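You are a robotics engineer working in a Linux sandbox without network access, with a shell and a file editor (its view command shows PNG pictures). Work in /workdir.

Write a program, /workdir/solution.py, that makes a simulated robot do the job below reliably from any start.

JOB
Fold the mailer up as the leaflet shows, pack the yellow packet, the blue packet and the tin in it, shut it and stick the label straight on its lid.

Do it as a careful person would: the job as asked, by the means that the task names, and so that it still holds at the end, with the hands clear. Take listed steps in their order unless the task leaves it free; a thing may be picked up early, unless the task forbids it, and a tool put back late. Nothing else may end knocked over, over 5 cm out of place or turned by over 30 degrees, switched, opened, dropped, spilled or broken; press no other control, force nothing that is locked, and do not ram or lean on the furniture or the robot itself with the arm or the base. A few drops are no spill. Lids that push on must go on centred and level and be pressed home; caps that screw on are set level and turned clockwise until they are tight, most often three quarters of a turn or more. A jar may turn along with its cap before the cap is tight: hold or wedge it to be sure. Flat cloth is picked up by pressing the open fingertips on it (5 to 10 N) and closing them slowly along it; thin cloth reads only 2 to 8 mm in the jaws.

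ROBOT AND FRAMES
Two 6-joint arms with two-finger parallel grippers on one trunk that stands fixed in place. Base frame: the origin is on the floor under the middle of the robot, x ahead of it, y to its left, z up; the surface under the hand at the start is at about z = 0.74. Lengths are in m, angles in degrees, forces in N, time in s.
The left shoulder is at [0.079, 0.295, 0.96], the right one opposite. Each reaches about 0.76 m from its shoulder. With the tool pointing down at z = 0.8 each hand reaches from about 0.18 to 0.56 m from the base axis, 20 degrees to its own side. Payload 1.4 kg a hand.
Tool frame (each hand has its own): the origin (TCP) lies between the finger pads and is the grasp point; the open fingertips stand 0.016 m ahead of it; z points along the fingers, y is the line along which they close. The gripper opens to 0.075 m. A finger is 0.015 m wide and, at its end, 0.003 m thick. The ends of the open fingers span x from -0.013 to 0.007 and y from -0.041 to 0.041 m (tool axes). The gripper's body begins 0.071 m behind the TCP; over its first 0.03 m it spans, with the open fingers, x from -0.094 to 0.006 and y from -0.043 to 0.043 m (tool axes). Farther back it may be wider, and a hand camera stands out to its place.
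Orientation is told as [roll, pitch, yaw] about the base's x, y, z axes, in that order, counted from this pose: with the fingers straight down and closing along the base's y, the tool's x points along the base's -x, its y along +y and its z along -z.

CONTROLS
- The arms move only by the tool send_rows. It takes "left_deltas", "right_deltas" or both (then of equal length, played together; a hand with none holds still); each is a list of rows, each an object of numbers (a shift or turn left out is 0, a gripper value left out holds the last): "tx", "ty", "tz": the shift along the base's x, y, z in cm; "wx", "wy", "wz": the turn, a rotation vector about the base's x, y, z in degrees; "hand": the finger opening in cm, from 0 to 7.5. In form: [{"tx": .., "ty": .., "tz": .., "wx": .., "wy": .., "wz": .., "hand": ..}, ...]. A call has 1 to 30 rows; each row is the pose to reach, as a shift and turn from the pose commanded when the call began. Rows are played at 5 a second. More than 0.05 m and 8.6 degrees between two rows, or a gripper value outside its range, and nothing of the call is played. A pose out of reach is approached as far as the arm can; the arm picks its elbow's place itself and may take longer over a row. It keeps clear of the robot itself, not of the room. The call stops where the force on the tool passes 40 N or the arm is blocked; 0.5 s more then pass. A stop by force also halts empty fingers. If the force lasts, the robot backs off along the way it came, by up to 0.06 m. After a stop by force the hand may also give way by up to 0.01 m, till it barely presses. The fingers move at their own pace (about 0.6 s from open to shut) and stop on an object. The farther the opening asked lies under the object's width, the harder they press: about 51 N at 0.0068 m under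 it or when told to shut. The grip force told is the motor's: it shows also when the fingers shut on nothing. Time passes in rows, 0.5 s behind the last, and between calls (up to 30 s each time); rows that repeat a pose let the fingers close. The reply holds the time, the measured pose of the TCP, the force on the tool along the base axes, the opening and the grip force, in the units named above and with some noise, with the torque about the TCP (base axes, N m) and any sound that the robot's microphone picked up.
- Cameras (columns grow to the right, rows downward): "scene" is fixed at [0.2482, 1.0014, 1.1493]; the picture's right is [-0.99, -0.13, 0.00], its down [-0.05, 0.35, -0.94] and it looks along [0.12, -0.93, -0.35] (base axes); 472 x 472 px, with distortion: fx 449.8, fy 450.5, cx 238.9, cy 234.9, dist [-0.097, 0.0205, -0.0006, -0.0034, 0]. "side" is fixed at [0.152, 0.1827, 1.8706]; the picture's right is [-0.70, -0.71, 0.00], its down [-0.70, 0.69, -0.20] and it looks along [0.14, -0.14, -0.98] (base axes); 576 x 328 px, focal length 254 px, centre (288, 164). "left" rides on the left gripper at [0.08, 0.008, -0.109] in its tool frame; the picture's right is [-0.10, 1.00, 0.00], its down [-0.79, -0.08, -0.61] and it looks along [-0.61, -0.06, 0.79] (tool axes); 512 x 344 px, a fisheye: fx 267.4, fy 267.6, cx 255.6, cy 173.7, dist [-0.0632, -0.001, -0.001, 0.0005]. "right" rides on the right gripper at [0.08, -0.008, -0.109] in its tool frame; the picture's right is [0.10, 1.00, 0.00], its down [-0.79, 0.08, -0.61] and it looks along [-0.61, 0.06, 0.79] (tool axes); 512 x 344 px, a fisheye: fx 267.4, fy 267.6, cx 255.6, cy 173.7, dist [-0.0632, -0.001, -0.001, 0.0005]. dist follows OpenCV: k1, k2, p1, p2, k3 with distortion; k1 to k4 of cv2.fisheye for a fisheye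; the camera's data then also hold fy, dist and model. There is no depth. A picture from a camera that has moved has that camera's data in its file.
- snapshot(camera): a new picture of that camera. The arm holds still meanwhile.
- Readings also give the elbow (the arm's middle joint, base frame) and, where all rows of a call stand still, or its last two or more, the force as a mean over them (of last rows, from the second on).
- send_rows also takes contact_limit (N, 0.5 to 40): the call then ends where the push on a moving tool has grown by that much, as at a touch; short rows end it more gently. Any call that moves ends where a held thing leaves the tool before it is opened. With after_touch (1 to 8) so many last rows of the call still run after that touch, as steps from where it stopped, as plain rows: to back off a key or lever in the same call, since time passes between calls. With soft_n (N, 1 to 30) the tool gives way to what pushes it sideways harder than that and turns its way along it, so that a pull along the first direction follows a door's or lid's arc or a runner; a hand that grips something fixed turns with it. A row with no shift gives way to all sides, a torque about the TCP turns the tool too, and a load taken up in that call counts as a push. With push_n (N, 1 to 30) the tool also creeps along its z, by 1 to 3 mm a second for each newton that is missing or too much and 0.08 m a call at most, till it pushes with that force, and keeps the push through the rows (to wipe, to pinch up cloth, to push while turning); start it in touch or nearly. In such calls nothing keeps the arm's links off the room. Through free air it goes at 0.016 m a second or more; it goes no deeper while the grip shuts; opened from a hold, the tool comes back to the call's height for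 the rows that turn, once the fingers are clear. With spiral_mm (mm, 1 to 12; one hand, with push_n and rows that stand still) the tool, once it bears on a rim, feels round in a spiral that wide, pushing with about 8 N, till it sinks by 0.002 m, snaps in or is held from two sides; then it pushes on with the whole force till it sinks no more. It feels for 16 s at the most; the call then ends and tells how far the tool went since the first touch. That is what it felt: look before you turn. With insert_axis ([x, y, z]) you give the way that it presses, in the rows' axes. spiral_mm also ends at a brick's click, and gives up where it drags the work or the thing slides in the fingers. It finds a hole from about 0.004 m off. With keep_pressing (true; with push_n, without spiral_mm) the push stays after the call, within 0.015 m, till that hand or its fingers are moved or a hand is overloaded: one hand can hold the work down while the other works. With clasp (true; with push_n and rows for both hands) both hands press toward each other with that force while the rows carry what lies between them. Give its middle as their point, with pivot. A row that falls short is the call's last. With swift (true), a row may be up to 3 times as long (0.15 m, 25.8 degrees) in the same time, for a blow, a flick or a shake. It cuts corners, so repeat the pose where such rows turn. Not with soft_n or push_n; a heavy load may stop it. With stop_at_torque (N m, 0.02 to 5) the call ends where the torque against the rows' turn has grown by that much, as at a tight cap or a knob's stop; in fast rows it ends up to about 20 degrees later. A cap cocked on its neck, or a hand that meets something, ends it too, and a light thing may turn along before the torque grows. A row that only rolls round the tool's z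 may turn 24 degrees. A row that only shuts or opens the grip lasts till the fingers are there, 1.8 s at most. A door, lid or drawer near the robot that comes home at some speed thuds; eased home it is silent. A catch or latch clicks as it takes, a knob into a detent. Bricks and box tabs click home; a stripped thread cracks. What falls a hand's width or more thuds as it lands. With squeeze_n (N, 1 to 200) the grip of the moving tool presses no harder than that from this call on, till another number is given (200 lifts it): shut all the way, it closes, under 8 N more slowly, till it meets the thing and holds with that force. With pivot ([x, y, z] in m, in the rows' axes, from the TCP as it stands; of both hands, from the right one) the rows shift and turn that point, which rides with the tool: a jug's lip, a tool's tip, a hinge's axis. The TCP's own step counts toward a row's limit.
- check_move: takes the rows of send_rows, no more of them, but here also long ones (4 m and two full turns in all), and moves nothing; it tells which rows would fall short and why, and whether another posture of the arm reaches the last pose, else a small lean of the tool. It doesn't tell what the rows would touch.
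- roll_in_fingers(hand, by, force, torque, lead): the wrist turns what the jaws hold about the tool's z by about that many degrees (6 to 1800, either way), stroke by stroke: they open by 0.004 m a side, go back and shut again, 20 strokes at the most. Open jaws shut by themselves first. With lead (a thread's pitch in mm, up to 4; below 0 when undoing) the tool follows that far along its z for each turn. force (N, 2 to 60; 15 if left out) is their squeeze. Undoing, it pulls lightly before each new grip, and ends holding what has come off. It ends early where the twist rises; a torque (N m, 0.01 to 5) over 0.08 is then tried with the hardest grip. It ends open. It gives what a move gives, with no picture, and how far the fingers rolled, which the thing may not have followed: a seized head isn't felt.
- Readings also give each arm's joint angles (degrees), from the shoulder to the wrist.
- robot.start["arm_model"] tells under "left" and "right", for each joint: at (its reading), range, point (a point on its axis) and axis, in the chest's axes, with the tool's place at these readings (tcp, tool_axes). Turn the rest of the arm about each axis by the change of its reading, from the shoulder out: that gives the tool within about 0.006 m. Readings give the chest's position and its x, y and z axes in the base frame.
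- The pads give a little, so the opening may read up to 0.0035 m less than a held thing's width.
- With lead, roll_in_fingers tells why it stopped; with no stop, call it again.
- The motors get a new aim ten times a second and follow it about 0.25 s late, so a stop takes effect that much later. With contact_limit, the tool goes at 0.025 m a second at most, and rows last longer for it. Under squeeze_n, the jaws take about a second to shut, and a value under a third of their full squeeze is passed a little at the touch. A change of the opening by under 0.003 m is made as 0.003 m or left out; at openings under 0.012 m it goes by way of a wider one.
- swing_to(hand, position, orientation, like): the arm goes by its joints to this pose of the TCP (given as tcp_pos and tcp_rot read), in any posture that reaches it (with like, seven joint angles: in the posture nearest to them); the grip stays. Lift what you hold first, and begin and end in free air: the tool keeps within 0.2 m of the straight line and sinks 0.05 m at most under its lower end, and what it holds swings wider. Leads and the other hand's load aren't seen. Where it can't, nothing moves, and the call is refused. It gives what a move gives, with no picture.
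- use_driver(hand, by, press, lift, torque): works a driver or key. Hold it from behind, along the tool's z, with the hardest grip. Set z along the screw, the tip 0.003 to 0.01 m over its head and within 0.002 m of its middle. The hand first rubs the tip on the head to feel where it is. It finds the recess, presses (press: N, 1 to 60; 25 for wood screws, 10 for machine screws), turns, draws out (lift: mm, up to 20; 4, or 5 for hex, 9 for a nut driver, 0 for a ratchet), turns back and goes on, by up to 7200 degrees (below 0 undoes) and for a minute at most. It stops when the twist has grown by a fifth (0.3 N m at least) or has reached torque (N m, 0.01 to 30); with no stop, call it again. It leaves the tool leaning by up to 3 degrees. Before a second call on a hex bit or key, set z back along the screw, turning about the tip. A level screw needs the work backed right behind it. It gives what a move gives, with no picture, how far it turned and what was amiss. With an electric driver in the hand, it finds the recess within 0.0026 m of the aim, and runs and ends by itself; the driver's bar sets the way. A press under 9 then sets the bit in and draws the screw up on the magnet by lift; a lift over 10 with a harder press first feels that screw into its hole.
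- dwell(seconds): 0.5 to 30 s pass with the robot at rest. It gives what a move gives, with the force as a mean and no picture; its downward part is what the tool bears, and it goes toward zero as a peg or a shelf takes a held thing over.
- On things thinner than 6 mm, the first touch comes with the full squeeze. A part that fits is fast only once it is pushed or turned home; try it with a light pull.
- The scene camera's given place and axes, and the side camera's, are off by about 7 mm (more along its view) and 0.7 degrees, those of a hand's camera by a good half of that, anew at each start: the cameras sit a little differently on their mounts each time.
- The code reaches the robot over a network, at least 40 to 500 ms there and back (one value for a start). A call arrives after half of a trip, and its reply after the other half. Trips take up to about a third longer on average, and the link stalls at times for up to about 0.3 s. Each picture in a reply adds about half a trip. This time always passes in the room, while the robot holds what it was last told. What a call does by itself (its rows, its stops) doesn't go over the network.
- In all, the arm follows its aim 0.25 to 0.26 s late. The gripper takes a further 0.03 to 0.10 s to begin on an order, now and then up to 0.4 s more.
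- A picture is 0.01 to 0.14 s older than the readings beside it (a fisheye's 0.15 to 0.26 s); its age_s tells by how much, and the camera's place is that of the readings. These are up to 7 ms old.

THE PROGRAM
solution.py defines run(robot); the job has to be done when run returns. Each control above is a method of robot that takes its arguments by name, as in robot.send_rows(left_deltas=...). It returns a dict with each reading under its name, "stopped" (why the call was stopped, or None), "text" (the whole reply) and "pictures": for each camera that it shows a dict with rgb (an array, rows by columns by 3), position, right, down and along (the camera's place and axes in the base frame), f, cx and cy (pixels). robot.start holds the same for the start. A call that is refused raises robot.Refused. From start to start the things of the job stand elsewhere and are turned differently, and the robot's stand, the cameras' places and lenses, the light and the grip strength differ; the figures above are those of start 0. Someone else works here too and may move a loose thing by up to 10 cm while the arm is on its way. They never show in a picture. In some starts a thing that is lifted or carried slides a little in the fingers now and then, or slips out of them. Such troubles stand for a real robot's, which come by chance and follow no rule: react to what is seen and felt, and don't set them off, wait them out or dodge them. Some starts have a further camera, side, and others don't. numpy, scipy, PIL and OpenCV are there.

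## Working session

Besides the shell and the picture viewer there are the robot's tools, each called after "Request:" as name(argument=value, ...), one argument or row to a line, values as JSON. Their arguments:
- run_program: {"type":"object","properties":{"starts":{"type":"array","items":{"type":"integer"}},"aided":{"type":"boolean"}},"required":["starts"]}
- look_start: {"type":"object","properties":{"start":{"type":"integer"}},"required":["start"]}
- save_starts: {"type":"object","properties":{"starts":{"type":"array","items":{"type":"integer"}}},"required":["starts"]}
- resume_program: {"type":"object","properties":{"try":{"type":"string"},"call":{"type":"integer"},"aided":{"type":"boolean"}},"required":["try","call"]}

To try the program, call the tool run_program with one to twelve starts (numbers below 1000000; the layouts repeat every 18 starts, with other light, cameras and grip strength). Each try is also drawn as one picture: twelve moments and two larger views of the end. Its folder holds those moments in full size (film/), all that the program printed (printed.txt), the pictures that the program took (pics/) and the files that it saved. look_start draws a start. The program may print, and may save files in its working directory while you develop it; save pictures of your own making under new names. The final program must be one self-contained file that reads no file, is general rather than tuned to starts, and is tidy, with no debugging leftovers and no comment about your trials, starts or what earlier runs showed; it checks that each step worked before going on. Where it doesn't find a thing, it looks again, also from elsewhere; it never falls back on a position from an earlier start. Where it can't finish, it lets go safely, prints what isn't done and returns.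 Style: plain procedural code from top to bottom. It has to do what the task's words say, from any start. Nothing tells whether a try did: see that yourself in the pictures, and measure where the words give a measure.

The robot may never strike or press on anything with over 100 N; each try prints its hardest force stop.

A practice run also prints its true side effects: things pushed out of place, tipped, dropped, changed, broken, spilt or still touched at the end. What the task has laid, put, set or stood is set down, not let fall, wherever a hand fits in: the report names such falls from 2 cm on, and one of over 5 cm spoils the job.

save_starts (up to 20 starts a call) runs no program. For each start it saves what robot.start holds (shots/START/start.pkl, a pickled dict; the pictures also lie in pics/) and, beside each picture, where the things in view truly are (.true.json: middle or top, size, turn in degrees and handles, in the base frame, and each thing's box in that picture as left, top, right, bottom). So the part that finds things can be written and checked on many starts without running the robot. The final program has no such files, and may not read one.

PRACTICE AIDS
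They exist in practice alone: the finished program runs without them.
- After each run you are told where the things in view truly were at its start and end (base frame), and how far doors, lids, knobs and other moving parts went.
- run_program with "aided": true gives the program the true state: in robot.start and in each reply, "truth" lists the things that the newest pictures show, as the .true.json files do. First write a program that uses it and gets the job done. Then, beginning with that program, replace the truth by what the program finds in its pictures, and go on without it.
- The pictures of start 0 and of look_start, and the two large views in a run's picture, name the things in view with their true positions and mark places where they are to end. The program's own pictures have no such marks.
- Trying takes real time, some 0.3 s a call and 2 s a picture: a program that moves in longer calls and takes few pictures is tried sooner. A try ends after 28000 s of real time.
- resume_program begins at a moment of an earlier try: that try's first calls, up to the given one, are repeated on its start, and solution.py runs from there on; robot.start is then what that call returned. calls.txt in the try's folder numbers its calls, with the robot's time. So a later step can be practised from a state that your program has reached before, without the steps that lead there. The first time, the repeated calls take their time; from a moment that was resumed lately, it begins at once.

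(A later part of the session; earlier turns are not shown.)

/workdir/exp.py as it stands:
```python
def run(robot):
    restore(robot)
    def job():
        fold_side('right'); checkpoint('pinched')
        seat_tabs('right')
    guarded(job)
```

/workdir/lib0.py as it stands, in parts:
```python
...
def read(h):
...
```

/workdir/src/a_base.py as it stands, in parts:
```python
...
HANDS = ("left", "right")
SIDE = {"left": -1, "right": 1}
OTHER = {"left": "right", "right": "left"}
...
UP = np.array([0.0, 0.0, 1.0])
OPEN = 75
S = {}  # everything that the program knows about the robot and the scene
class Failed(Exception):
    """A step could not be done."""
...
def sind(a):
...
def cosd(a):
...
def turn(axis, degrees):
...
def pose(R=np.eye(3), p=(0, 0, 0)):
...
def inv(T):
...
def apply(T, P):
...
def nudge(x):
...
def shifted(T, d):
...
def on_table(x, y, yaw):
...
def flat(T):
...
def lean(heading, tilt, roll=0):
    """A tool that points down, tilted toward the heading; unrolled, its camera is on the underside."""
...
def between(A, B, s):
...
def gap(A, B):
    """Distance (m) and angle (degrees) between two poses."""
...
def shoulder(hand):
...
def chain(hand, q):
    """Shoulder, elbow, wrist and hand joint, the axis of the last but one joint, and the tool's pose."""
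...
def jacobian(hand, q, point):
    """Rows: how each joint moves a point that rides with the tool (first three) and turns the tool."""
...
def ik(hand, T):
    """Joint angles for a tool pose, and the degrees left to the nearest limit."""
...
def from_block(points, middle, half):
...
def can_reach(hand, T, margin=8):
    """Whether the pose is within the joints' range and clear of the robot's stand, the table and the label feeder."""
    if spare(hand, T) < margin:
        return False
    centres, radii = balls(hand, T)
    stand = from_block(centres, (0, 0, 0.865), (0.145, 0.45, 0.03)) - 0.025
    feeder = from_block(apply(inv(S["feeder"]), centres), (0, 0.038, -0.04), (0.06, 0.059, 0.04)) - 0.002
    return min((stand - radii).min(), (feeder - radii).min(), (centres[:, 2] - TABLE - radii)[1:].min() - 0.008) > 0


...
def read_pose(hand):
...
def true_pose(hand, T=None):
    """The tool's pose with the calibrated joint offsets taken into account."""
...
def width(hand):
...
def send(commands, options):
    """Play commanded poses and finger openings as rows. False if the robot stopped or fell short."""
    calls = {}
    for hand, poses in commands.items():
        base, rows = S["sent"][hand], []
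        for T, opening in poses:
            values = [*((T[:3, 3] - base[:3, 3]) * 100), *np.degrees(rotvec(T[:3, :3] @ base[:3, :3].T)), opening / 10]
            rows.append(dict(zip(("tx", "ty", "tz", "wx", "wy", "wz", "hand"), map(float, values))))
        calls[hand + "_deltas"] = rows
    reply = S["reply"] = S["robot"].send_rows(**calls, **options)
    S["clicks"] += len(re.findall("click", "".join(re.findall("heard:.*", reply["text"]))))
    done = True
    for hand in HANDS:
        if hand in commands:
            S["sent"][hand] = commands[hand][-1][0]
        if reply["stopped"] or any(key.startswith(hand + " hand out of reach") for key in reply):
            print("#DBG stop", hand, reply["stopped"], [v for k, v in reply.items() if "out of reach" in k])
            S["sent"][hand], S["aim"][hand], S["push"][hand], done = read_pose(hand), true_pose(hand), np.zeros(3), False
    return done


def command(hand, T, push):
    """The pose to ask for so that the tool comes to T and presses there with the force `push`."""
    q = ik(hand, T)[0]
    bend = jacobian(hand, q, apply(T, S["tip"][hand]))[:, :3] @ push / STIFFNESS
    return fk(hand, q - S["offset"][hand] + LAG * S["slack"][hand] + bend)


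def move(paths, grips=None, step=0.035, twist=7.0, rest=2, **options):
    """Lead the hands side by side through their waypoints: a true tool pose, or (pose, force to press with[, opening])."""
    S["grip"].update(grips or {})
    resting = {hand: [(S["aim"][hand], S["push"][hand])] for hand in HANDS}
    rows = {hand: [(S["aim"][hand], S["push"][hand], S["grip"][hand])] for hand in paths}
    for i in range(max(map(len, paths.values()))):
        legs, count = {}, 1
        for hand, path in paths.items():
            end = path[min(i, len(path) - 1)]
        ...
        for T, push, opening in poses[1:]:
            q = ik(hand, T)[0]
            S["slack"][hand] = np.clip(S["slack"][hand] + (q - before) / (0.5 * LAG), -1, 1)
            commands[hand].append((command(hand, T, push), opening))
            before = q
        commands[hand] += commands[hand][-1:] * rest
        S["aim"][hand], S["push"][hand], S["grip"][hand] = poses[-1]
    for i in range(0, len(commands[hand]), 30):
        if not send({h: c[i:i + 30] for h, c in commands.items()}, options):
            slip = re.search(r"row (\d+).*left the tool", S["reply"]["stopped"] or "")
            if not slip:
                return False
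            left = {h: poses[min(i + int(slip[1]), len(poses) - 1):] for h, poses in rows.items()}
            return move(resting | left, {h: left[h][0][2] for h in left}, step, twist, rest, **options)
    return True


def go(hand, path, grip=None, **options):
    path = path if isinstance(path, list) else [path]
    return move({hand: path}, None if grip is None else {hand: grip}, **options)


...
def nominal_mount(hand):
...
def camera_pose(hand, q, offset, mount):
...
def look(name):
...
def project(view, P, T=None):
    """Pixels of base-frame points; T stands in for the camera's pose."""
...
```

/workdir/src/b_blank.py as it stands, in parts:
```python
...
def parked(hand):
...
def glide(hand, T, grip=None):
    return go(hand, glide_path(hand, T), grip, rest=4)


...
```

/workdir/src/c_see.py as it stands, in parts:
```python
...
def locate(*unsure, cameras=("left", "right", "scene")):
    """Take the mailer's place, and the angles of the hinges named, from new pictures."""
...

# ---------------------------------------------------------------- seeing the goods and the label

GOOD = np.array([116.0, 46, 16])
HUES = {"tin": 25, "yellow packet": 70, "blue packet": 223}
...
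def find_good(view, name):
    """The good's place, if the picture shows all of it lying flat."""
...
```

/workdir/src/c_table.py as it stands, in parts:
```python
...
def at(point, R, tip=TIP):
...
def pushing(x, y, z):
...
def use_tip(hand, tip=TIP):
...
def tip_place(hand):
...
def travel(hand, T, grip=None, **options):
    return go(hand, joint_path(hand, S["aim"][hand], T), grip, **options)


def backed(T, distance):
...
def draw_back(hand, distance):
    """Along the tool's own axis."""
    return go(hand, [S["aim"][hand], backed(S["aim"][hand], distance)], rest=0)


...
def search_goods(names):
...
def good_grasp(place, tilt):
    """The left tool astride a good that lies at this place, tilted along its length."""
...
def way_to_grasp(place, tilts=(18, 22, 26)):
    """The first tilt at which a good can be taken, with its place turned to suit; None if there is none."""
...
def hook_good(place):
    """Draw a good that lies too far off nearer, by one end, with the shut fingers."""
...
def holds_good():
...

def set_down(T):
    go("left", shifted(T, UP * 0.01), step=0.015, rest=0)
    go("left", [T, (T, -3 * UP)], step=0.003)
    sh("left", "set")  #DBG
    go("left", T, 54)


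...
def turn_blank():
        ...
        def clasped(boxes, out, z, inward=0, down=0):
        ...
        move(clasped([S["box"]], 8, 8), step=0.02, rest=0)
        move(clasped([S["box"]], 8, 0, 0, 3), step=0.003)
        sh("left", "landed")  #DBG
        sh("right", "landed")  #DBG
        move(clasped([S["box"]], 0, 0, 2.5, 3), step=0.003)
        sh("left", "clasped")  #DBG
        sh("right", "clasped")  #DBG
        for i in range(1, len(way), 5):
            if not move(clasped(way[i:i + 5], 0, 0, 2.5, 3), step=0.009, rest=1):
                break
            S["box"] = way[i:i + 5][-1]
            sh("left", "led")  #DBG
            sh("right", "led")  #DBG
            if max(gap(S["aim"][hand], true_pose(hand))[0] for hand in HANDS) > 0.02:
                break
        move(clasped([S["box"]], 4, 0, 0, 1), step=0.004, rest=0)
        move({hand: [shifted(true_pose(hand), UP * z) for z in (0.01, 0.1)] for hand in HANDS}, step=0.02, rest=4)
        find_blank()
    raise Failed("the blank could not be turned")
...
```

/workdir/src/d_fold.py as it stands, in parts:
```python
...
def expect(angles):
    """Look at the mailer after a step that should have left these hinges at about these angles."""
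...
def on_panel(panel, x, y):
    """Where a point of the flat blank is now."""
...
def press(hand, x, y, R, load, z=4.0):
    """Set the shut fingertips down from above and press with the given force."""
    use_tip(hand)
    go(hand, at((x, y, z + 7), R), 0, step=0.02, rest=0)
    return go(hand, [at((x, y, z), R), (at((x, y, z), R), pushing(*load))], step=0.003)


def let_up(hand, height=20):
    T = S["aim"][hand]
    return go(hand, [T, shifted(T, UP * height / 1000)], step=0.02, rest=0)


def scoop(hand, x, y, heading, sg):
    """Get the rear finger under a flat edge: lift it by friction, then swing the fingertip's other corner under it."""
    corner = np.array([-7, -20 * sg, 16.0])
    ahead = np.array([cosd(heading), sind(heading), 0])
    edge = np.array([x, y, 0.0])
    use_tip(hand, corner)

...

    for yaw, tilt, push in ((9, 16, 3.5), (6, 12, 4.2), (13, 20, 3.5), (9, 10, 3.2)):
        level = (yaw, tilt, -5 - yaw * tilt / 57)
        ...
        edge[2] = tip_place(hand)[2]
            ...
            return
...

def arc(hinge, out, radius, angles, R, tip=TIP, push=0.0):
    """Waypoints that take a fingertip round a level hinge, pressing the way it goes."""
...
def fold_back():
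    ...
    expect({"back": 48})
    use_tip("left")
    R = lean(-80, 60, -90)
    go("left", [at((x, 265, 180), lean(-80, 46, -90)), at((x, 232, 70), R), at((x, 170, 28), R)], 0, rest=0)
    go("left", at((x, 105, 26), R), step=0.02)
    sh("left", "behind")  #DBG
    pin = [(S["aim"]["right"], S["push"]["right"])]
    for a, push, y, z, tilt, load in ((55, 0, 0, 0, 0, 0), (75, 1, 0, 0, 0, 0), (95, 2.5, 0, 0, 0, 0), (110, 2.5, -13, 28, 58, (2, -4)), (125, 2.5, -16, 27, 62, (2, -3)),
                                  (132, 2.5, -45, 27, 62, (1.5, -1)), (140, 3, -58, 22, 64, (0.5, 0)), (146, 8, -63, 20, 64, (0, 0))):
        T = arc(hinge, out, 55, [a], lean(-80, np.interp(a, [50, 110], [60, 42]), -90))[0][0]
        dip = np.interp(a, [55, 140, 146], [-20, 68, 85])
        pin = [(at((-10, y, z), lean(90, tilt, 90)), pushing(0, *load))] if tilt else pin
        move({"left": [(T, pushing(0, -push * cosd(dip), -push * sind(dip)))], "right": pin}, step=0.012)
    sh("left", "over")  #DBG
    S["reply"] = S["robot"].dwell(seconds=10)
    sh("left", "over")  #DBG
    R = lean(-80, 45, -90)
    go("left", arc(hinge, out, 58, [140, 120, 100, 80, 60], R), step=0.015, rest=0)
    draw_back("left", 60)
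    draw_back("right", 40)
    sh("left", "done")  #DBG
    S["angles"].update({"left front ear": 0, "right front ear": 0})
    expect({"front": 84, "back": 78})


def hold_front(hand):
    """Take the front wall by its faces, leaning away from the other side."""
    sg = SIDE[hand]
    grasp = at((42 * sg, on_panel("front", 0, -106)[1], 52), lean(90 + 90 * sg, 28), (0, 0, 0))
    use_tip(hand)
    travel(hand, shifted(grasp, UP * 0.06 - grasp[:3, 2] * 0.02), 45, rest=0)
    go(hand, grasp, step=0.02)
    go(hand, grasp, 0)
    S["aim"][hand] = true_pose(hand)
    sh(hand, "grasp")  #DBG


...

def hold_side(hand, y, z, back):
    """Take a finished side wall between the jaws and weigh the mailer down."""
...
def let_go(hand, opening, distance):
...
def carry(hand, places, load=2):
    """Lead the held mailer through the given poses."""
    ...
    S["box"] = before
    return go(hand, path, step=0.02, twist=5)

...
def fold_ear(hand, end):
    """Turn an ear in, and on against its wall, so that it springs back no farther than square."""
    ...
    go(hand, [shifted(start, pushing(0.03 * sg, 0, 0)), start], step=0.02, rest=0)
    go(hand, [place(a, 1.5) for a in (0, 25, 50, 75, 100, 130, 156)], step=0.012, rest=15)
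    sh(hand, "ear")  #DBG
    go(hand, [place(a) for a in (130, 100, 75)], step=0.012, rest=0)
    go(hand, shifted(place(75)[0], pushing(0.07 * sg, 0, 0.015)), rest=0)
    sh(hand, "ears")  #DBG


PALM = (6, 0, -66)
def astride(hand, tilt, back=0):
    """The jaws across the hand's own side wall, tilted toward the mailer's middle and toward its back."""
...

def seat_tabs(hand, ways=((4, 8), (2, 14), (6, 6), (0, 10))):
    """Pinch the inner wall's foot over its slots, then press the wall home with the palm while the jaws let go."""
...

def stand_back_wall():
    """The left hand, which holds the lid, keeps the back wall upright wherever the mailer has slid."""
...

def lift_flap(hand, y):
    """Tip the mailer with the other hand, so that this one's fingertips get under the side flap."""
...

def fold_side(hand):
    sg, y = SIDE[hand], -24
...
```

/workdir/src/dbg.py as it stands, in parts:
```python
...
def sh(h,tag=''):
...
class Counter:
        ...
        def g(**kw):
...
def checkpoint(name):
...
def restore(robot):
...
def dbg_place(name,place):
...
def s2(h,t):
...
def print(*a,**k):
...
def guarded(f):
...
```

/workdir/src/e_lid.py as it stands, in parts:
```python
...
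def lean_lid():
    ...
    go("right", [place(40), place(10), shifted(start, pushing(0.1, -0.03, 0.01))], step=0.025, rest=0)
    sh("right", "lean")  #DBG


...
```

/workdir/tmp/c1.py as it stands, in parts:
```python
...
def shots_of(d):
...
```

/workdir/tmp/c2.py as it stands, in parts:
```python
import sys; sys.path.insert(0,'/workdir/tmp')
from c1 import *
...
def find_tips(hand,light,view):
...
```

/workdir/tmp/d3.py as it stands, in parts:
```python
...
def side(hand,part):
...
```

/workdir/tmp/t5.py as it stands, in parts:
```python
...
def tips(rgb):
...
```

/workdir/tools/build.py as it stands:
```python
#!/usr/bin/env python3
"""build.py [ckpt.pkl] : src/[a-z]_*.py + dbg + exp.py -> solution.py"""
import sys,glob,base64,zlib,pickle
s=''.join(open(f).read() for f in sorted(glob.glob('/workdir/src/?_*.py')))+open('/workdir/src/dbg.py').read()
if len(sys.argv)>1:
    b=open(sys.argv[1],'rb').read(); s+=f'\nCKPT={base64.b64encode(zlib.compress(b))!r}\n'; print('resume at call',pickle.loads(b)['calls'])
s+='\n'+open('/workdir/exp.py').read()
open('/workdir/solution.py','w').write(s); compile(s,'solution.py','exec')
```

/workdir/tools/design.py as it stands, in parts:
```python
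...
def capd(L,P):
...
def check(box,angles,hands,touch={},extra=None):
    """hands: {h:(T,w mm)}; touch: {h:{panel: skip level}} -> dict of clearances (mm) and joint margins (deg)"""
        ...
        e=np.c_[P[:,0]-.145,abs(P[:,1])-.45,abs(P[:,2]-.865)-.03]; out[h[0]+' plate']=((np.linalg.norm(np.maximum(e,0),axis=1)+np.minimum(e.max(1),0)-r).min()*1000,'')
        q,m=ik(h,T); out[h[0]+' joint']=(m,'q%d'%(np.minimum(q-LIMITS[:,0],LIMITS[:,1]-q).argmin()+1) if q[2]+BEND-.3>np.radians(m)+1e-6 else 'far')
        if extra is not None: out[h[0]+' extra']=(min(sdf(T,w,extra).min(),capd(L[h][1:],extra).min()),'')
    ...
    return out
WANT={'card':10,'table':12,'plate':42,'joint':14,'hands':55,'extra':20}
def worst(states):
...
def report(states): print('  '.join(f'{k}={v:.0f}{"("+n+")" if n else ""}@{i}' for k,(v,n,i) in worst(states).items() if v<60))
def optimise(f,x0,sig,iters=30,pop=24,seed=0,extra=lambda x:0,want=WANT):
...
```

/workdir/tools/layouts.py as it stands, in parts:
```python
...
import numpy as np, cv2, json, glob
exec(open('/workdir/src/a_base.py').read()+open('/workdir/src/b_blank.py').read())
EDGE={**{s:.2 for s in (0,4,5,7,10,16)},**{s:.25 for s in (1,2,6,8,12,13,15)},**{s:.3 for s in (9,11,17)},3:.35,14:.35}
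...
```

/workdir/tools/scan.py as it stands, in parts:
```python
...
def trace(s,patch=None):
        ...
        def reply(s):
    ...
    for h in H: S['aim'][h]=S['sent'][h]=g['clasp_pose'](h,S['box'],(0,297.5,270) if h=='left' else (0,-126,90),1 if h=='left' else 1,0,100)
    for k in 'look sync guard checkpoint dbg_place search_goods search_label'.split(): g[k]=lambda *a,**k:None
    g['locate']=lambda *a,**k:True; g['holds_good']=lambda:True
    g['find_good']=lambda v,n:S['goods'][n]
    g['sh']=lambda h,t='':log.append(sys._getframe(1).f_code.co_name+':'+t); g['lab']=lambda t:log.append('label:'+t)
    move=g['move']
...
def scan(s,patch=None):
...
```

```bash
cd /workdir; cat > tmp/c3.py <<'EOF'
import sys; sys.path.insert(0,'/workdir/tmp')
from c1 import *
import c2_head as C
def torque(h,q):
    p,sw,T=chain(h,q); tau=np.zeros(6)
    for m,c,n in ((0.9,(p[0]+p[1])/2,2),(0.9,(p[1]+p[2])/2,3),(0.45,p[3],4),(0.9,apply(T,(-.035,0,-.11)),6)):
        tau[:n]+=(jacobian(h,q,c)[:,:3]@(-9.81*m*UP))[:n]
    return tau
def run(d,feats):
    shots,box,L=shots_of(d); views={h:L[h][1] for h in HANDS}; tips={h:C.find_tips(h,L[h][0].astype(float),views[h])+(0,1) for h in HANDS}
    F=[]; prev={h:ik(h,parked(h))[0] for h in HANDS}
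    for h,q,*_ in shots:
        f={'g':torque(h,q)/np.array([1,6,4,1.2,1,.4]),'q':q-np.radians([20,30,90,45,90,0]),'b':np.sign(q-prev[h])*.3}; prev[h]=q
        F.append(np.array([f[k] for k in feats]).reshape(len(feats),6))
    n=12+6*len(feats); prior=np.tile(np.r_[np.radians([1.5,1.5,1.5,3,2,3]),np.radians([.4]*3),[.003,.003,.007],np.radians([1.]*6*len(feats))],2)
    def misfit(x):
        e=[x[:2*n]/prior]
        for i,h in enumerate(HANDS): e.append((project(views[h],C.TIPS,nominal_mount(h)@nudge(x[n*i+6:n*i+12]))-tips[h]).ravel()/0.7)
        for (h,q,T,w,_),f in zip(shots,F):
            a=x[n*HANDS.index(h):][:n]; D=inv(on_table(*x[2*n:])@T)@camera_pose(h,q,a[:6]+(a[12:].reshape(-1,6)*f).sum(0),a[6:12])
            e.append(w@np.r_[cv2.Rodrigues(D[:3,:3])[0].ravel(),D[:3,3]])
        return np.concatenate(e)
    fit=least_squares(misfit,np.r_[np.zeros(2*n),flat(box)],x_scale=np.r_[prior,.01,.01,1],max_nfev=8)
    return (fit.fun**2).sum(),fit.x[:2*n].reshape(2,n)
ds=sorted(glob.glob('runs/063_*'))
for feats in ('','g','q','b','gq'):
    R=[run(d,feats) for d in ds]; X=np.vstack([r[1] for r in R]); print(repr(feats),np.array([r[0] for r in R]).round(),'z111 %.1f'%(X[0,11]*1000))
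    if feats: print('   mean',np.degrees(X[:,12:].mean(0)),'sd',np.degrees(X[:,12:].std(0)),'111',np.degrees(X[0,12:]))
EOF
sed -n '1,11p' tmp/c2.py | head -10 > tmp/c2_head.py; python3 tmp/c3.py
```

```text
'' [322. 167. 176. 124. 155. 113. 124. 108.  94. 188.] z111 17.8
'g' [296. 138. 147. 106.  95.  94.  81.  82.  63. 118.] z111 17.9
   mean [ 0.   0.3 -0.3  0.6 -0.1 -0.1] sd [0.  0.2 0.3 0.2 0.5 0.5] 111 [ 0.   0.1  0.8  0.2  0.5 -0.5]
'q' [285. 130. 139. 104.  95.  90.  87.  75.  54. 110.] z111 17.3
   mean [-0.2  0.1 -0.  -0.4  0.  -0. ] sd [0.1 0.2 0.2 0.2 0.2 0. ] 111 [-0.1 -0.4 -0.5 -0.4 -0.3  0. ]
'b' [287. 133. 110.  87. 103.  80.  85.  86.  60. 146.] z111 17.2
   mean [-0.4  0.1  0.1 -0.2  0.1 -0.1] sd [0.1 0.2 0.2 0.2 0.3 0.1] 111 [-0.3 -0.1  0.1  0.1  0.  -0. ]
'gq' [265. 125. 131. 100.  80.  85.  76.  73.  49. 106.] z111 16.9
   mean [ 0.   0.   0.1  0.3  0.1 -0.4 -0.2  0.2  0.  -0.1  0.  -0. ] sd [0.  0.4 0.3 0.3 0.3 0.5 0.1 0.3 0.2 0.2 0.3 0.1] 111 [-0.  -1.1  0.7  0.6 -0.7 -0.6 -0.1  0.7 -0.5  0.  -0.6  0. ]
```

```bash
cd /workdir; python3 - <<'EOF'
p='tools/design.py'; s=open(p).read()
s=s.replace("        q,m=ik(h,T); out","        out[h[0]+' own']=(capd([(shoulder(h)-UP*.08,shoulder(h)+UP*.0,.05),L[h][0]],V).min(),'')\n        q,m=ik(h,T); out")
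s=s.replace("WANT={'card':10,","WANT={'own':40,'card':10,")
open(p,'w').write(s)
p='tools/scan.py'; s=open(p).read()
s=s.replace("LIM={","LIM={'own':30,"); open(p,'w').write(s)
EOF
cat > tmp/r3.py <<'EOF'
import sys,pickle; sys.path.insert(0,'/workdir/tools')
from design import *
A={'front':84,'back':80}
def seq(poses,w=0):
    out=[]
    for a,b in zip(poses,poses[1:]):
        n=int(max(gap(a,b)[0]/.035,gap(a,b)[1]/7))+1; out+=[between(a,b,(i+1)/n) for i in range(n)]
    return [(S['box'],A,{'left':(T,w)}) for T in out]
for s in (112,115,118,120,114,121):
    ck=pickle.load(open(f'runs/063_start{s}/ck_back.pkl','rb')); S['box']=ck['box']; T0=ck['aim']['left']
    st=seq([T0,shifted(T0,pushing(-.15,.03,.05))]); print(s,flat(S['box'])*[1000,1000,1],(inv(S['box'])@T0)[:3,3]*1000,[(round(check(*x)['l plate'][0]),round(check(*x)['l own'][0])) for x in st][2:])
EOF
python3 tmp/r3.py; for s in 118 120; do N=2 tools/lg 063 $s "CK back" "ZZZ" stop; done
```

```text
112 [397.1  71.6   3.4] [-13.8 137.6 105.4] [(40, 40), (44, 10), (54, -18)]
115 [373.   64.3   1.7] [-11.6 138.4 105.4] [(35, 26), (44, -4), (43, -28)]
118 [379.9  54.    0.6] [-12.4 141.4 105.4] [(38, 35), (44, 5), (52, -22)]
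120 [385.2  52.9   8.9] [-11.4 141.3 105.4] [(34, 20), (44, -2), (28, -16)]
114 [441.3  63.8   2.3] [-12.1 139.5 105.4] [(79, 87), (60, 58), (55, 29)]
121 [440.2  53.    3. ] [ -9.8 141.8 105.4] [(78, 87), (60, 58), (55, 28)]
stop left None ["row 5 (row 5: the arm would meet the robot's body; short by 0.03 m and 0.0 degrees)"]
stop right None ['row 9 (row 9: joint 4 at its end (1 is at the shoulder); short by 0.008 m and 2.0 degrees)']
stop left None ["row 4 (row 4: the arm would meet the robot's body; short by 0.004 m and 0.0 degrees)"]
stop right None ['row 10 (row 10: joint 4 at its end (1 is at the shoulder); short by 0.01 m and 3.0 degrees)']
```

```bash
cd /workdir; cat > tmp/r3.py <<'EOF'
import sys,pickle; sys.path.insert(0,'/workdir/tools')
from design import *
A={'front':84,'back':80}
def seq(poses,w=0):
    out=[]
    for a,b in zip(poses,poses[1:]):
        n=int(max(gap(a,b)[0]/.06,gap(a,b)[1]/20))+1; out+=[between(a,b,(i+1)/n) for i in range(n)]
    return [(S['box'],A,{'left':(T,w)}) for T in out]
BOX=[on_table(.37,.055,0),on_table(.375,.11,10),on_table(.445,.05,0),on_table(.44,.12,10)]
def f(x):
    out=[]
    for b in BOX:
        S['box']=b; g=at((-42,-58,52),lean(0,28),(0,0,0)); hover=shifted(g,UP*.06-g[:3,2]*.02)
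        out+=seq([at((-12,140,105),lean(-80,45,-90),(0,0,0)),at(x[0:3],lean(*x[3:6])),at(x[6:9],lean(*x[9:12])),hover],20)
    return out
x0=[-50,140,260,-60,45,-60,-60,-40,260,-20,45,-20]; report(f(x0))
optimise(f,x0,[20,20,20,15,10,25]*2,iters=16,pop=16,want=dict(WANT,card=35,own=50,joint=20))
EOF
time python3 tmp/r3.py
```

```text
l card=9(tuck)@33  l plate=42@9  l own=52@11  l joint=34(q4)@12
cost 0.29 [39, 173, 329, -35, 60, -20, -32, -42, 348, -63, 59, -66]
l card=29(front)@35  l plate=42@11  l joint=44(q3)@12
real	0m27.094s
user	0m27.225s
sys	0m0.068s
```

```bash
cd /workdir
python3 - <<'EOF'
def sub(p,pairs):
    s=open(p).read()
    for a,b in pairs:
        if isinstance(a,tuple):
            i=s.index(a[0]); j=s.index(a[1],i) if a[1] else len(s); s=s[:i]+b+s[j:]
        else:
            assert s.count(a)>=1,a; s=s.replace(a,b)
    open(p,'w').write(s)
open('tools/ed.py','w').write('''def sub(p,pairs):
    p='/workdir/'+p; s=open(p).read()
    for a,b in pairs:
        if isinstance(a,tuple):
            i=s.index(a[0]); j=s.index(a[1],i) if a[1] else len(s); s=s[:i]+b+s[j:]
        else:
            assert s.count(a)>=1,a; s=s.replace(a,b)
    open(p,'w').write(s)
''')
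sub('src/a_base.py',[
('"""Play commanded poses and finger openings as rows. False if the robot stopped or fell short."""','"""Play commanded poses and finger openings as rows. Gives the row at which they ended early, else 0."""'),
(('    done = True\n','def command('),'''    short = {hand: text for hand in HANDS for key, text in reply.items() if key.startswith(hand + " hand out of reach")}
    ended = reply["stopped"] or "".join(short.values())
    row = int(re.search(r"row (\\d+)", ended + " row 1")[1]) if ended else 0
    if ended: print("#DBG stop", list(short), ended)  #DBG
    for hand in HANDS:
        if reply["stopped"] or hand in short:
            S["sent"][hand], S["aim"][hand], S["push"][hand] = read_pose(hand), true_pose(hand), np.zeros(3)
        elif hand in commands:
            S["sent"][hand] = commands[hand][row - 1][0]
            S["aim"][hand] = true_pose(hand) if row else S["aim"][hand]
    return row


'''),
('def move(paths, grips=None, step=0.035, twist=7.0, rest=2, **options):','def move(paths, grips=None, step=0.035, twist=7.0, rest=2, patience=8, **options):'),
(('        if not send({h: c[i:i + 30]','def go('),'''        row = send({h: c[i:i + 30] for h, c in commands.items()}, options)
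        stop = S["reply"]["stopped"]
        if row and (stop or i + row < len(rows[hand]) - 1):
            patience -= 3 if stop and "left the tool" not in stop else 1
            if patience < 0:
                raise Failed("an arm cannot go on: " + (stop or "its way is out of reach"))
            remaining = {h: poses[min(i + row + (not stop), len(poses) - 1):] for h, poses in rows.items()}
            return move(resting | remaining, {h: poses[0][2] for h, poses in remaining.items()}, step, twist, rest, patience, **options)
        if row:
            return


'''),
('    return move({hand: path}, None','    move({hand: path}, None'),
('''    return min((stand - radii).min(), (feeder''','''    stand = np.minimum(stand, from_block(centres, shoulder(hand) - 0.04 * UP, (0, 0, 0.04)) - 0.065)
    return min((stand - radii).min(), (feeder'''),
])
sub('src/c_table.py',[
('''            if not move(clasped(way[i:i + 5], 0, 0, 2.5, 3), step=0.009, rest=1):
                break
''','''            move(clasped(way[i:i + 5], 0, 0, 2.5, 3), step=0.009, rest=1)
'''),
('    return go(hand, joint_path','    go(hand, joint_path'),
('    return go(hand, [S["aim"][hand], backed','    go(hand, [S["aim"][hand], backed'),
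(('    use_tip("left")\n    for _ in range(8):','def set_down'),'''    use_tip("left")
    misses = 0
    for _ in range(12):
        way = way_to_grasp(S["goods"][name], (18, 22, 26, 10, 30, 2, -8))
        if way is None:
            hook_good(S["goods"][name])
            search_goods([name])
            continue
        tilt, place = way
        glide("left", backed(good_grasp(place, tilt), 100), OPEN)
        seen_at = find_good(look("left"), name)
        if seen_at is None:
            search_goods([name])
            continue
        dbg_place(name, seen_at)  #DBG
        S["goods"][name] = min(seen_at, seen_at @ pose(turn(UP, 180)), key=lambda T: gap(T, place)[1])
        if gap(S["goods"][name], place)[0] > 0.012 or gap(S["goods"][name], place)[1] > 8:
            continue
        grasp = good_grasp(S["goods"][name] @ pose(p=(0, (0, 0, 0.008, -0.008)[misses % 4], 0)), tilt)
        go("left", shifted(grasp, UP * 0.03), rest=0)
        go("left", grasp, step=0.004)
        if true_pose("left")[2, 3] < grasp[2, 3] + 0.009:
            go("left", grasp, 0, squeeze_n=25)
        sh("left", "picked")  #DBG
        if holds_good():
            go("left", shifted(grasp, UP * 0.035), step=0.012)
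        if holds_good():
            return tilt
        misses += 1
        go("left", [(S["aim"]["left"], np.zeros(3), OPEN), shifted(grasp, UP * 0.035), backed(grasp, 100)])
        search_goods([name])
    raise Failed(f"the {name} could not be picked up")


'''),
])
sub('src/b_blank.py',[('    return go(hand, glide_path','    go(hand, glide_path'),('            pass\n','')])
sub('src/d_fold.py',[
('    return go(hand, [at((x, y, z), R)','    go(hand, [at((x, y, z), R)'),
('    return go(hand, [T, shifted(T, UP * height','    go(hand, [T, shifted(T, UP * height'),
('    return go(hand, path, step=0.02, twist=5)','    go(hand, path, step=0.02, twist=5)'),
('    edge = np.array([x, y, 0.0])\n',''),
(('    for yaw, tilt, push in ((9, 16','def arc('),'''    for yaw, tilt, push in 2 * ((9, 16, 3.5), (6, 12, 4.2), (13, 20, 3.5), (9, 10, 3.2)):
        level, edge = (yaw, tilt, -5 - yaw * tilt / 57), np.array([x, y, 0.0])
        travel(hand, place(-9, 30, *level)[0], 40)
        locate()
        go(hand, place(-9, 8, *level), step=0.02, rest=0)
        go(hand, [place(-9, 0, *level), place(-9, 0, *level, down=1.5)], step=0.003)
        edge[2] = tip_place(hand)[2]
        go(hand, place(0, 0, *level, push, 1.5), step=0.003)
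        sh(hand, "against")  #DBG
        edge += ahead * ((tip_place(hand) - edge) @ ahead)
        go(hand, [place(0, 0, *level, push), place(0, 12, *level, push)], step=0.006)
        go(hand, place(0, 12, yaw, tilt, 22, push), twist=4)
        sh(hand, "swung")  #DBG
        if (tip_place(hand) - edge) @ ahead < 5:
            go(hand, [place(0, 12, 0, 30, 22, push), place(4, 12, 0, 50, 22, 2), place(18, 14, 0, 50, 20)], step=0.006, rest=0)
            return
        go(hand, place(-8, 24, yaw, tilt, 0), rest=0)
    raise Failed("no finger got under the card")


'''),
(('def hold_front','def hold_side'),'''def holds_card(hand):
    return 1.2 < width(hand) < 4.5


def hold_front(hand):
    """Take the front wall by its faces, leaning away from the other side."""
    x, tilt = (-42, 28) if hand == "left" else (34, 45)
    use_tip(hand)
    for _ in range(3):
        grasp = at((x, on_panel("front", 0, -106)[1], 52), lean(90 + 90 * SIDE[hand], tilt), (0, 0, 0))
        above = shifted(backed(grasp, 20), UP * 0.06)
        travel(hand, above, 45, rest=0)
        go(hand, grasp, step=0.02)
        go(hand, grasp, 0, squeeze_n=200)
        sh(hand, "grasp")  #DBG
        if holds_card(hand):
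            S["aim"][hand] = true_pose(hand)
            return
        go(hand, [(grasp, np.zeros(3), 45), above])
        find_mailer("front")
    raise Failed("the front wall could not be grasped")


def hold_lid(hand):
    """Take the lid by its upper corner and stand the back wall upright."""
    sg = SIDE[hand]

    def grasp(y, angle, back=0):
        R = turn((1, 0, 0), angle - 90) @ (lean(0, 30, 180) if hand == "left" else lean(180, 48))
        return at(np.array([62 * sg, y, 158]) - R[:, 2] * back, R)

    use_tip(hand)
    for _ in range(3):
        y = on_panel("lid", 0, 215)[1]
        travel(hand, grasp(y, 90, 80), OPEN, rest=0)
        go(hand, grasp(y, 88), step=0.02)
        go(hand, [(grasp(y, 88), np.zeros(3), 0)], squeeze_n=200)
        sh(hand, "lid")  #DBG
        if holds_card(hand):
            go(hand, [(grasp(y, 88), -7 * UP), (grasp(54, 91), -7 * UP)], step=0.01)
            expect({"back": 90, "lid": 0})
            return stand_back_wall(hand)
        let_go(hand, OPEN, 80)
        find_mailer("back", "lid")
    raise Failed("the lid could not be grasped")


def stand_back_wall(holder):
    """The hand that holds the lid keeps the back wall upright wherever the mailer has slid."""
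    for _ in range(3):
        lean_back = tip_place(holder)[1] - 53
        print("#DBG lean", lean_back)
        if abs(lean_back) < 5:
            return
        go(holder, [(S["aim"][holder], -7 * UP), (shifted(S["aim"][holder], pushing(0, -lean_back / 1000, 0)), -7 * UP)], step=0.01)
        locate()


'''),
(('def stand_back_wall():','def lift_flap'),''),
('''    go(hand, [place(a, 1.5) for a in (0, 25, 50, 75, 100, 130, 156)], step=0.012, rest=15)
    sh(hand, "ear")  #DBG
''','''    grasp = inv(true_pose(OTHER[hand])) @ S["box"]
    for angles, push, rest in (((0, 25, 50, 75), 1.5, 2), ((100, 130), 1.5, 2), ((150,), 1.5, 2), ((157,), 2, 12)):
        go(hand, [place(a, push) for a in angles], step=0.012, rest=rest)
        S["box"] = on_table(*flat(true_pose(OTHER[hand]) @ grasp)) if end < 0 else S["box"]
        sh(hand, "ear")  #DBG
'''),
('''    sh(hand, "ears")  #DBG
''','''    sh(hand, "ears")  #DBG
    S["angles"][f"{hand} {'front' if end < 0 else 'back'} ear"] = 92
'''),
(('def seat_tabs','def lift_flap'),'''def seat_tabs(hand):
    """Pinch the inner wall's foot over its slots, then press the wall home with the palm while the jaws let go."""
    sg, clicks = SIDE[hand], S["clicks"]
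    use_tip(hand, PALM)
    for tilt, squeeze in ((0, 5), (3, 8), (0, 12), (3, 4), (6, 8)):
        R = turn((0, 1, 0), -tilt * sg) @ astride(hand, 0, 40)
        above = at((87.5 * sg, -42, 86), R, PALM)
        go(hand, above, 30, step=0.012, squeeze_n=200)
        go(hand, (above, -2 * UP), 0, rest=6)
        s2(hand, "pinched")  #DBG
        locate()
        T = at((*tip_place(hand)[:2], 79), R, PALM)
        go(hand, T, squeeze_n=squeeze, step=0.003)
        s2(hand, "eased")  #DBG
        for load, opening in ((10, 0), (18, 0), (18, 20), (23, 20)):
            go(hand, (T, pushing(-0.16 * load * sg, 0.08 * load, -load)), opening, rest=4)
            s2(hand, "press %d" % load)  #DBG
        go(hand, T, 24, squeeze_n=200)
        s2(hand, "off")  #DBG
        if S["clicks"] > clicks:
            S["angles"].update(front=88, back=89)
            return use_tip(hand)
    raise Failed(f"the {hand} wall's tabs did not go home")


'''),
(('def fold_side(hand):',None),'''# Angle turned, the tool's tilt to the middle and to the back, its opening, and the fingertip's radius and place along the wall.
ROLL = ((12, 42, 12, 75, 55, -24), (35, 32, 15, 75, 57, -24), (60, 22, 18, 75, 57, -24), (90, 8, 22, 75, 56, -22),
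        (115, 2, 28, 68, 54, -13), (140, 0, 35, 48, 52, 0), (160, 0, 40, 30, 50, 12))


def roll_wall(hand):
    """Raise the side flap, and roll its end over the ears with the inner finger."""
    sg = SIDE[hand]
    hinge, out = (sg * 90.7, -24, 1.4), (sg, 0)
    go(hand, arc(hinge, out, 126, [35, 50, 65], astride(hand, 50), push=1) + arc(hinge, out, 124, [80, 94], astride(hand, 45, 10), push=1), step=0.02)
    sh(hand, "raised")  #DBG
    for angle, tilt, back, opening, radius, y in ROLL:
        point = (sg * (86 - radius * sind(angle) - 3 * (angle > 100)), y, 77 + radius * cosd(angle))
        T, angle = at(point, astride(hand, tilt, back), (0, sg * opening / 2, 16)), min(angle, 90)
        go(hand, (T, pushing(-2 * sg * cosd(angle), 0, -2 * sind(angle)), opening), step=0.012, twist=5, rest=0)
    sh(hand, "rolled")  #DBG
    S["angles"].update({f"{hand} {name}": 90 for name in ("outer", "top", "inner", "front ear", "back ear")})
    locate()


def face_robot():
    """Reach over the lid, take the mailer by its front wall and turn that wall toward the robot."""
    let_up("right", 80)
    travel("right", parked("right"))
    go("left", [at((10, 165, 300), lean(-45, 55, -35)), at((-30, -50, 320), lean(-45, 55, -40)), at((-50, -60, 150), lean(0, 28))])
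    find_mailer("front", "back")
    hold_front("left")
    x, y = S["work"]
    carry("left", [on_table(x + 0.006, y - 0.02, -22), on_table(max(x, 0.405), y, -52), on_table(0.41, 0.16, -82)])
    sh("left", "carried")  #DBG


def stand_by(hand):
    """Beside the mailer, with the camera on it."""
    go(hand, at((-170, -20, 210), lean(10, 25, -40)) if hand == "left" else at((150, -30, 190), lean(170, 45)))


def fold_side(hand):
    """Ears in, outer wall up, inner wall over and home. The other hand begins at the front wall and ends off the mailer."""
    holder = OTHER[hand]
    go(holder, (S["aim"][holder], -6 * UP))
    locate("front", "back")
    fold_ear(hand, -1)
    let_go(holder, 45, 70)
    stand_by(holder)
    find_mailer("front", "back")
    hold_lid(holder)
    fold_ear(hand, 1)
    locate()
    checkpoint(hand[0] + "ears")  #DBG
    lift_flap(hand, -24)
    stand_back_wall(holder)
    roll_wall(hand)
    checkpoint(hand[0] + "rolled")  #DBG
    seat_tabs(hand)
    let_go(holder, 45, 70)
    stand_by(holder)


PACKING = (0.41, 0.085, -84)


def fold_sides():
    fold_side("right")
    let_go("right", 30, 85)
    stand_by("right")
    find_mailer("lid")
    checkpoint("rside")  #DBG
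    hold_front("right")
    carry("right", [on_table(0.42, 0.116, -88)])
    fold_side("left")
    locate("lid")
    hold_side("left", 5, 45, 35)
    carry("left", [on_table(*PACKING)])
    locate("lid")
'''),
])
sub('src/c_see.py',[('''

# ---------------------------------------------------------------- seeing the goods''','''

def find_mailer(*unsure):
    locate(*unsure)


# ---------------------------------------------------------------- seeing the goods''')])
EOF
cp tmp/exp_full.py exp.py; python3 tools/build.py; sed -i "s/for k in 'look sync/for k in 's2 dbg_rows look sync/; s/    g\['sh'\]=lambda/    g['holds_card']=lambda h:True\n    g['sh']=lambda/" tools/scan.py; time python3 tools/scan.py 0 3 9 16
```

```text
0 [0.375, 0.1] scoop:against l joint=-49q6@0/42 | fold_front:up hands=30@4/5 | fold_front:over hands=42@0/23 | fold_front:done hands=39@1/4 | fold_back:over hands=36@4/8 | face_robot:carried l plate=26@3/13 | set_down:set hands=42@40/43 | pack_good:packed hands=43@0/14 | set_down:set hands=43@44/47 | pack_good:packed hands=44@0/14
3 [0.44, 0.1] scoop:against l joint=-52q6@0/44 | fold_front:up hands=30@4/5 | fold_front:over hands=42@0/23 | fold_front:done hands=39@1/4 | fold_back:over hands=36@4/8 | set_down:set hands=42@40/43 | pack_good:packed hands=43@0/14 | set_down:set hands=43@44/47 | pack_good:packed hands=44@0/14
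9 [0.405, 0.16] scoop:against l joint=-39q6@0/43 | fold_front:up hands=30@4/5 | fold_front:over hands=42@0/23 | fold_front:done hands=39@1/4 | fold_back:behind l joint=7q4@3/14 | fold_back:over hands=36@4/8 | lift_flap:tilted r extra=3@12/20 | set_down:set hands=42@40/43 | pack_good:packed hands=43@0/14 | set_down:set hands=43@44/47 | pack_good:packed hands=44@0/14 | label:pressed r joint=4far@25/33
16 [0.375, 0.136] scoop:against l joint=-41q6@0/43 | fold_front:up hands=30@4/5 | fold_front:over hands=42@0/23 | fold_front:done hands=39@1/4 | fold_back:over hands=36@4/8 | fold_back:done r extra=6@9/11 | hold_front:grasp r extra=8@0/55 | face_robot:carried l plate=26@3/10 | set_down:set hands=42@40/43 | pack_good:packed hands=43@0/14 | set_down:set hands=43@44/47 | pack_good:packed hands=44@0/14
real	0m38.952s
user	0m38.964s
sys	0m0.080s
```

```bash
cd /workdir; python3 - <<'EOF'
import sys; sys.path.insert(0,'tools')
from ed import sub
sub('src/d_fold.py',[('on_table(x + 0.006, y - 0.02, -22)','on_table(max(x, 0.39), y - 0.02, -22)')])
sub('src/e_lid.py',[('''    sh("right", "lean")  #DBG
''','''    go("right", at((210, -30, 200), lean(170, 45)))
    sh("right", "lean")  #DBG
''')])
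EOF
cat > exp.py <<'EOF'
def run(robot):
    restore(robot)
    def job():
        lift_flap('right', -24); stand_back_wall('left'); roll_wall('right'); checkpoint('rrolled'); seat_tabs('right')
        let_go('left', 45, 70); stand_by('left')
        let_go("right", 30, 85); stand_by("right"); find_mailer("lid"); checkpoint("rside")
        hold_front("right")
        carry("right", [on_table(0.42, 0.116, -88)])
        fold_side("left")
    guarded(job)
EOF
python3 tools/build.py runs/063_start114/ck_rears.pkl
```

```text
resume at call 229
```

Request:
resume_program(
  try="065_start114",
  call=229,
  aided=true,
)

```text
start 114: the program ran to its end; ended at 649 s after 110 calls; force stops 0; side effects: refill left roll is still touched; picture: runs/066_start114/film.png
truly, at the start (base frame, m): mailer middle [0.408, -0.07, 0.741], turned -80.0 degrees; packet middle [0.383, 0.315, 0.748], turned 112.0 degrees; mailer inside top [0.412, -0.07, 0.743], turned -80.0 degrees; packet middle [0.492, 0.282, 0.748], turned -97.0 degrees; tin middle [0.547, 0.143, 0.748], turned -142.0 degrees; label middle [0.513, -0.341, 0.815], turned -91.0 degrees; mailer front wall middle [0.319, -0.086, 0.741], turned to -0.0 degrees (shut 90.0, open 0.0); mailer left inner wall middle [0.373, 0.133, 0.741], turned to 0.0 degrees (shut 90.0, open 0.0); mailer right front ear middle [0.339, -0.195, 0.741], turned to -0.0 degrees (shut 90.0, open 0.0); mailer left wall top middle [0.38, 0.095, 0.741], turned to 0.0 degrees (shut 90.0, open 0.0); mailer left front ear middle [0.301, 0.024, 0.741], turned to -0.0 degrees (shut 90.0, open 0.0); mailer right outer wall middle [0.43, -0.196, 0.741], turned to -0.0 degrees (shut 90.0, open 0.0); mailer left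 outer wall middle [0.386, 0.055, 0.741], turned to -0.0 degrees (shut 90.0, open 0.0); mailer right wall top middle [0.437, -0.235, 0.741], turned to 0.0 degrees (shut 90.0, open 0.0); mailer back wall middle [0.498, -0.055, 0.741], turned to -0.0 degrees (shut 90.0, open 0.0); mailer left back ear middle [0.477, 0.055, 0.741], turned to 0.0 degrees (shut 90.0, open 0.0)
truly, at the end (base frame, m): mailer middle [0.431, 0.1, 0.741], turned -92.0 degrees; packet middle [0.372, 0.529, 0.748], turned -105.0 degrees; mailer inside top [0.435, 0.1, 0.743], turned -92.0 degrees; packet middle [0.45, 0.525, 0.748], turned -105.0 degrees; tin middle [0.531, 0.526, 0.748], turned -105.0 degrees; label middle [0.513, -0.341, 0.815], turned -91.0 degrees; mailer left inner wall middle [0.434, 0.184, 0.779], turned to 90.2 degrees (shut 90.0, open 0.0); mailer left outer wall middle [0.435, 0.191, 0.778], turned to 89.6 degrees (shut 90.0, open 0.0); mailer left back ear middle [0.464, 0.187, 0.777], turned to 89.5 degrees (shut 90.0, open 0.0); mailer left front ear middle [0.404, 0.189, 0.777], turned to 89.5 degrees (shut 90.0, open 0.0); mailer left wall top middle [0.435, 0.188, 0.815], turned to 89.2 degrees (shut 90.0, open 0.0); mailer back wall middle [0.485, 0.098, 0.778], turned to 90.1 degrees (shut 90.0, open 0.0); mailer front wall middle [0.377, 0.102, 0.778], turned to 89.3 degrees (shut 90.0, open 0.0); mailer left lid wing middle [0.488, 0.205, 0.866], turned to 0.4 degrees (shut 90.0, open 0.0); mailer right lid wing middle [0.481, -0.008, 0.866], turned to 0.1 degrees (shut 90.0, open 0.0); mailer lid middle [0.485, 0.098, 0.867], turned to 0.6 degrees (shut 90.0, open 0.0)
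truly, parts that move: mailer front wall turns from 90 (shut) to 0 (open) degrees: -0 at the start, -0 to 90.7 on the way, 89.3 at the end; mailer left inner wall turns from 90 (shut) to 0 (open) degrees: 0 at the start, 0 to 107.9 on the way, 90.2 at the end; mailer right front ear turns from 90 (shut) to 0 (open) degrees: -0 at the start, -0 to 92.7 on the way, 89.5 at the end; mailer left wall top turns from 90 (shut) to 0 (open) degrees: 0 at the start, 0 to 98.3 on the way, 89.2 at the end; mailer left front ear turns from 90 (shut) to 0 (open) degrees: -0 at the start, -1.1 to 125.9 on the way, 89.5 at the end; mailer right outer wall turns from 90 (shut) to 0 (open) degrees: -0 at the start, -0 to 90.4 on the way, 89.6 at the end; mailer left outer wall turns from 90 (shut) to 0 (open) degrees: -0 at the start, -0 to 90.3 on the way, 89.6 at the end; mailer right wall top turns from 90 (shut) to 0 (open) degrees: 0 at the start, 0 to 98.2 on the way, 89.7 at the end
```

```bash
cd /workdir; N=70 W=130 tools/lg 066 114 "rolled" "Traceback"
```

```text
rolled r t502 81,2,22 e 0,-10,-8 F -3,2,-1 w30.0 riw=63 row=90 rfe=92 rbe=93 rwt=98 fw=86 bw=90 |432 166 741 -81 t0
LOC 16 t502 share 0.86 doubt 1.1 moved 2,3,0 err 4.4,0.5,-0.3 t0 
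   SUBST [] OFF ['right top 90/98', 'right inner 90/63']
CK rrolled 247
pinched t507 w8.4 90.0 68.3 111.7 X84.7 z3.1 F-0,-1,2 e-0,-3,-2 |436 168 -81 t0
LOC 17 t507 share 0.87 doubt 1.0 moved -5,4,1 err 0.6,0.5,0.6 t0 
   SUBST [] OFF ['right top 90/68', 'right inner 90/112']
eased t509 w9.2 90.0 69.7 110.4 X84.7 z3.0 F1,-2,4 e-1,-2,3 |436 168 -81 t0
!! heard: click, click
press 10 t512 w9.2 90.3 79.6 100.6 X84.6 z1.8 F2,-2,10 e-2,-3,0 |436 168 -81 t0
press 18 t514 w9.2 90.2 79.9 100.4 X84.7 z1.8 F2,-2,17 e-2,-4,-2 |436 168 -81 t0
press 18 t516 w20.4 89.7 86.6 93.8 X84.7 z1.1 F1,-1,16 e-6,-4,-3 |436 168 -81 t0
press 23 t518 w20.4 89.7 89.9 90.4 X84.6 z0.7 F1,-2,21 e-6,-4,-4 |436 168 -81 t0
off t520 w24.4 89.6 89.9 89.6 X83.5 z0.7 F0,-1,1 e-5,-0,0 |436 168 -81 t0
LOC 18 t535 share 0.83 doubt 1.1 moved 3,-3,0 err 2.7,-1.1,-0.1 t0 lid 1(1)/1
CK rside 267
grasp r t542 22,-56,40 e -1,0,-1 F -0,1,0 w2.0 fw=90 rfe=90 riw=90 row=90 rwt=90 rbe=90 bw=90 |436 167 742 -81 t0
LOC 19 t545 share 0.91 doubt 1.0 moved -2,0,-1 err 3.6,-1.6,0.2 t0 front 87(1)/90 back 90(1)/90
ear l t554 -101,-23,30 e 1,-1,1 F -1,-2,1 w0.0 lfe=72 fw=90 rfe=90 riw=90 row=90 rwt=90 rbe=90 |425 112 742 -89 t0
ear l t555 -80,-21,32 e -10,3,-1 F -5,0,1 w0.0 lfe=110 fw=90 rfe=90 riw=90 row=90 rwt=90 rbe=90 |426 110 741 -90 t0
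ear l t557 -77,-29,33 e -14,6,-2 F -6,1,0 w0.0 lfe=119 fw=90 rfe=90 riw=90 row=90 rwt=90 rbe=90 |429 103 742 -92 t0
ear l t560 -75,-30,34 e -16,7,-1 F -8,1,0 w0.0 lfe=126 fw=91 rfe=90 riw=90 row=90 rwt=90 rbe=90 |430 101 741 -93 t0
ears l t563 -172,-24,45 e -1,-2,0 F 2,-2,0 w0.0 fw=91 rfe=90 riw=90 row=90 rwt=90 lfe=70 rbe=90 |430 101 742 -92 t0
LOC 20 t568 share 0.84 doubt 0.9 moved 3,5,-1 err 2.3,0.3,0.5 t0 front 95(1)/nan back 90(1)/nan
   SUBST [] OFF ['left front ear 92/70']
lid r t577 61,54,157 e -1,1,-1 F 0,-0,-0 w2.0 lfe=70 rwt=90 rbe=90 |429 102 742 -92 t1
LOC 21 t579 share 0.89 doubt 1.0 moved -0,-2,-0 err 3.3,-0.2,0.5 t0 back 90(0)/nan lid 1(1)/0
   SUBST [] OFF ['left front ear 92/70']
lean -0.283781638040729
ear l t589 -103,22,47 e -2,1,-0 F -1,2,-2 w0.0 lbe=73 lfe=70 rwt=90 |427 101 742 -91 t0
ear l t591 -69,23,50 e -1,-1,1 F -1,-0,-0 w0.0 lbe=131 lfe=70 bw=90 fw=91 rwt=90 |428 101 742 -91 t0
ear l t593 -58,35,51 e 1,2,2 F -1,-1,1 w0.0 lbe=159 lfe=70 bw=90 fw=91 rwt=90 |428 101 742 -92 t0
ear l t596 -55,39,53 e 2,3,4 F -1,-2,1 w0.0 lbe=167 bw=90 lfe=70 fw=91 rwt=90 |428 101 742 -92 t0
ears l t600 -172,22,63 e -1,1,1 F 1,-1,-0 w0.0 lbe=95 lfe=70 rwt=90 |428 101 742 -92 t0
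LOC 22 t600 share 0.86 doubt 1.1 moved -1,1,1 err 0.8,1.6,1.0 t0 
   SUBST [] OFF ['left front ear 92/70']
CK lears 307
tilted r t608 66,52,158 e 2,-2,-0 F -1,2,4 w2.0 rwt=90 rbe=90 riw=90 row=90 bw=90 |429 97 770 -92 t18
under l t612 -206,-24,65 e -1,-0,-1 F -1,1,-1 w0.0 liw=11 lwt=12 rwt=90 low=20 lfe=72 rbe=90 riw=90 |429 101 743 -92 t1
LOC 23 t612 share 0.85 doubt 1.1 moved 2,-2,-0 err 3.1,-1.4,0.6 t1 left outer 28(2)/20
   SUBST [] OFF ['left front ear 92/72', 'left top 0/12', 'left inner 0/11']
lean 0.8209764627945972
raised l t616 -81,-25,126 e 1,-1,1 F -2,2,0 w0.0 liw=6 lwt=12 lfe=89 low=89 rwt=90 lbe=95 |428 101 743 -92 t1
rolled l t626 -81,0,22 e 0,-12,-8 F 2,1,0 w29.8 liw=63 low=90 lfe=90 lbe=91 lwt=98 fw=88 bw=90 |429 101 742 -92 t0
LOC 24 t626 share 0.85 doubt 1.0 moved -2,2,0 err 1.0,0.8,1.0 t0 
   SUBST [] OFF ['left top 90/98', 'left inner 90/62']
CK lrolled 325
pinched t631 w8.4 89.9 72.3 107.9 X84.8 z2.7 F1,1,1 e-0,-3,-3 |431 100 -92 t0
LOC 25 t631 share 0.79 doubt 1.1 moved 6,2,-0 err 5.6,0.5,0.7 t0 
   SUBST [] OFF ['left top 90/72', 'left inner 90/108']
eased t634 w9.2 89.9 73.8 106.3 X84.6 z2.5 F-0,-3,5 e0,-0,3 |431 100 -92 t0
!! heard: click, click
press 10 t636 w9.2 89.7 80.5 99.8 X84.7 z1.8 F-2,-3,10 e2,-2,0 |431 100 -92 t0
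press 18 t638 w9.2 89.8 80.5 99.7 X84.5 z1.8 F-1,-3,16 e2,-2,-2 |431 100 -92 t0
press 18 t640 w20.4 89.8 88.2 92.1 X84.6 z0.9 F-0,-1,14 e6,-2,-3 |431 100 -92 t0
press 23 t642 w20.4 89.7 89.2 91.1 X84.6 z0.8 F-0,-1,19 e5,-3,-4 |431 100 -92 t0
off t644 w24.4 89.6 89.2 90.2 X83.4 z0.8 F1,-0,0 e2,0,-1 |431 100 -92 t0
```

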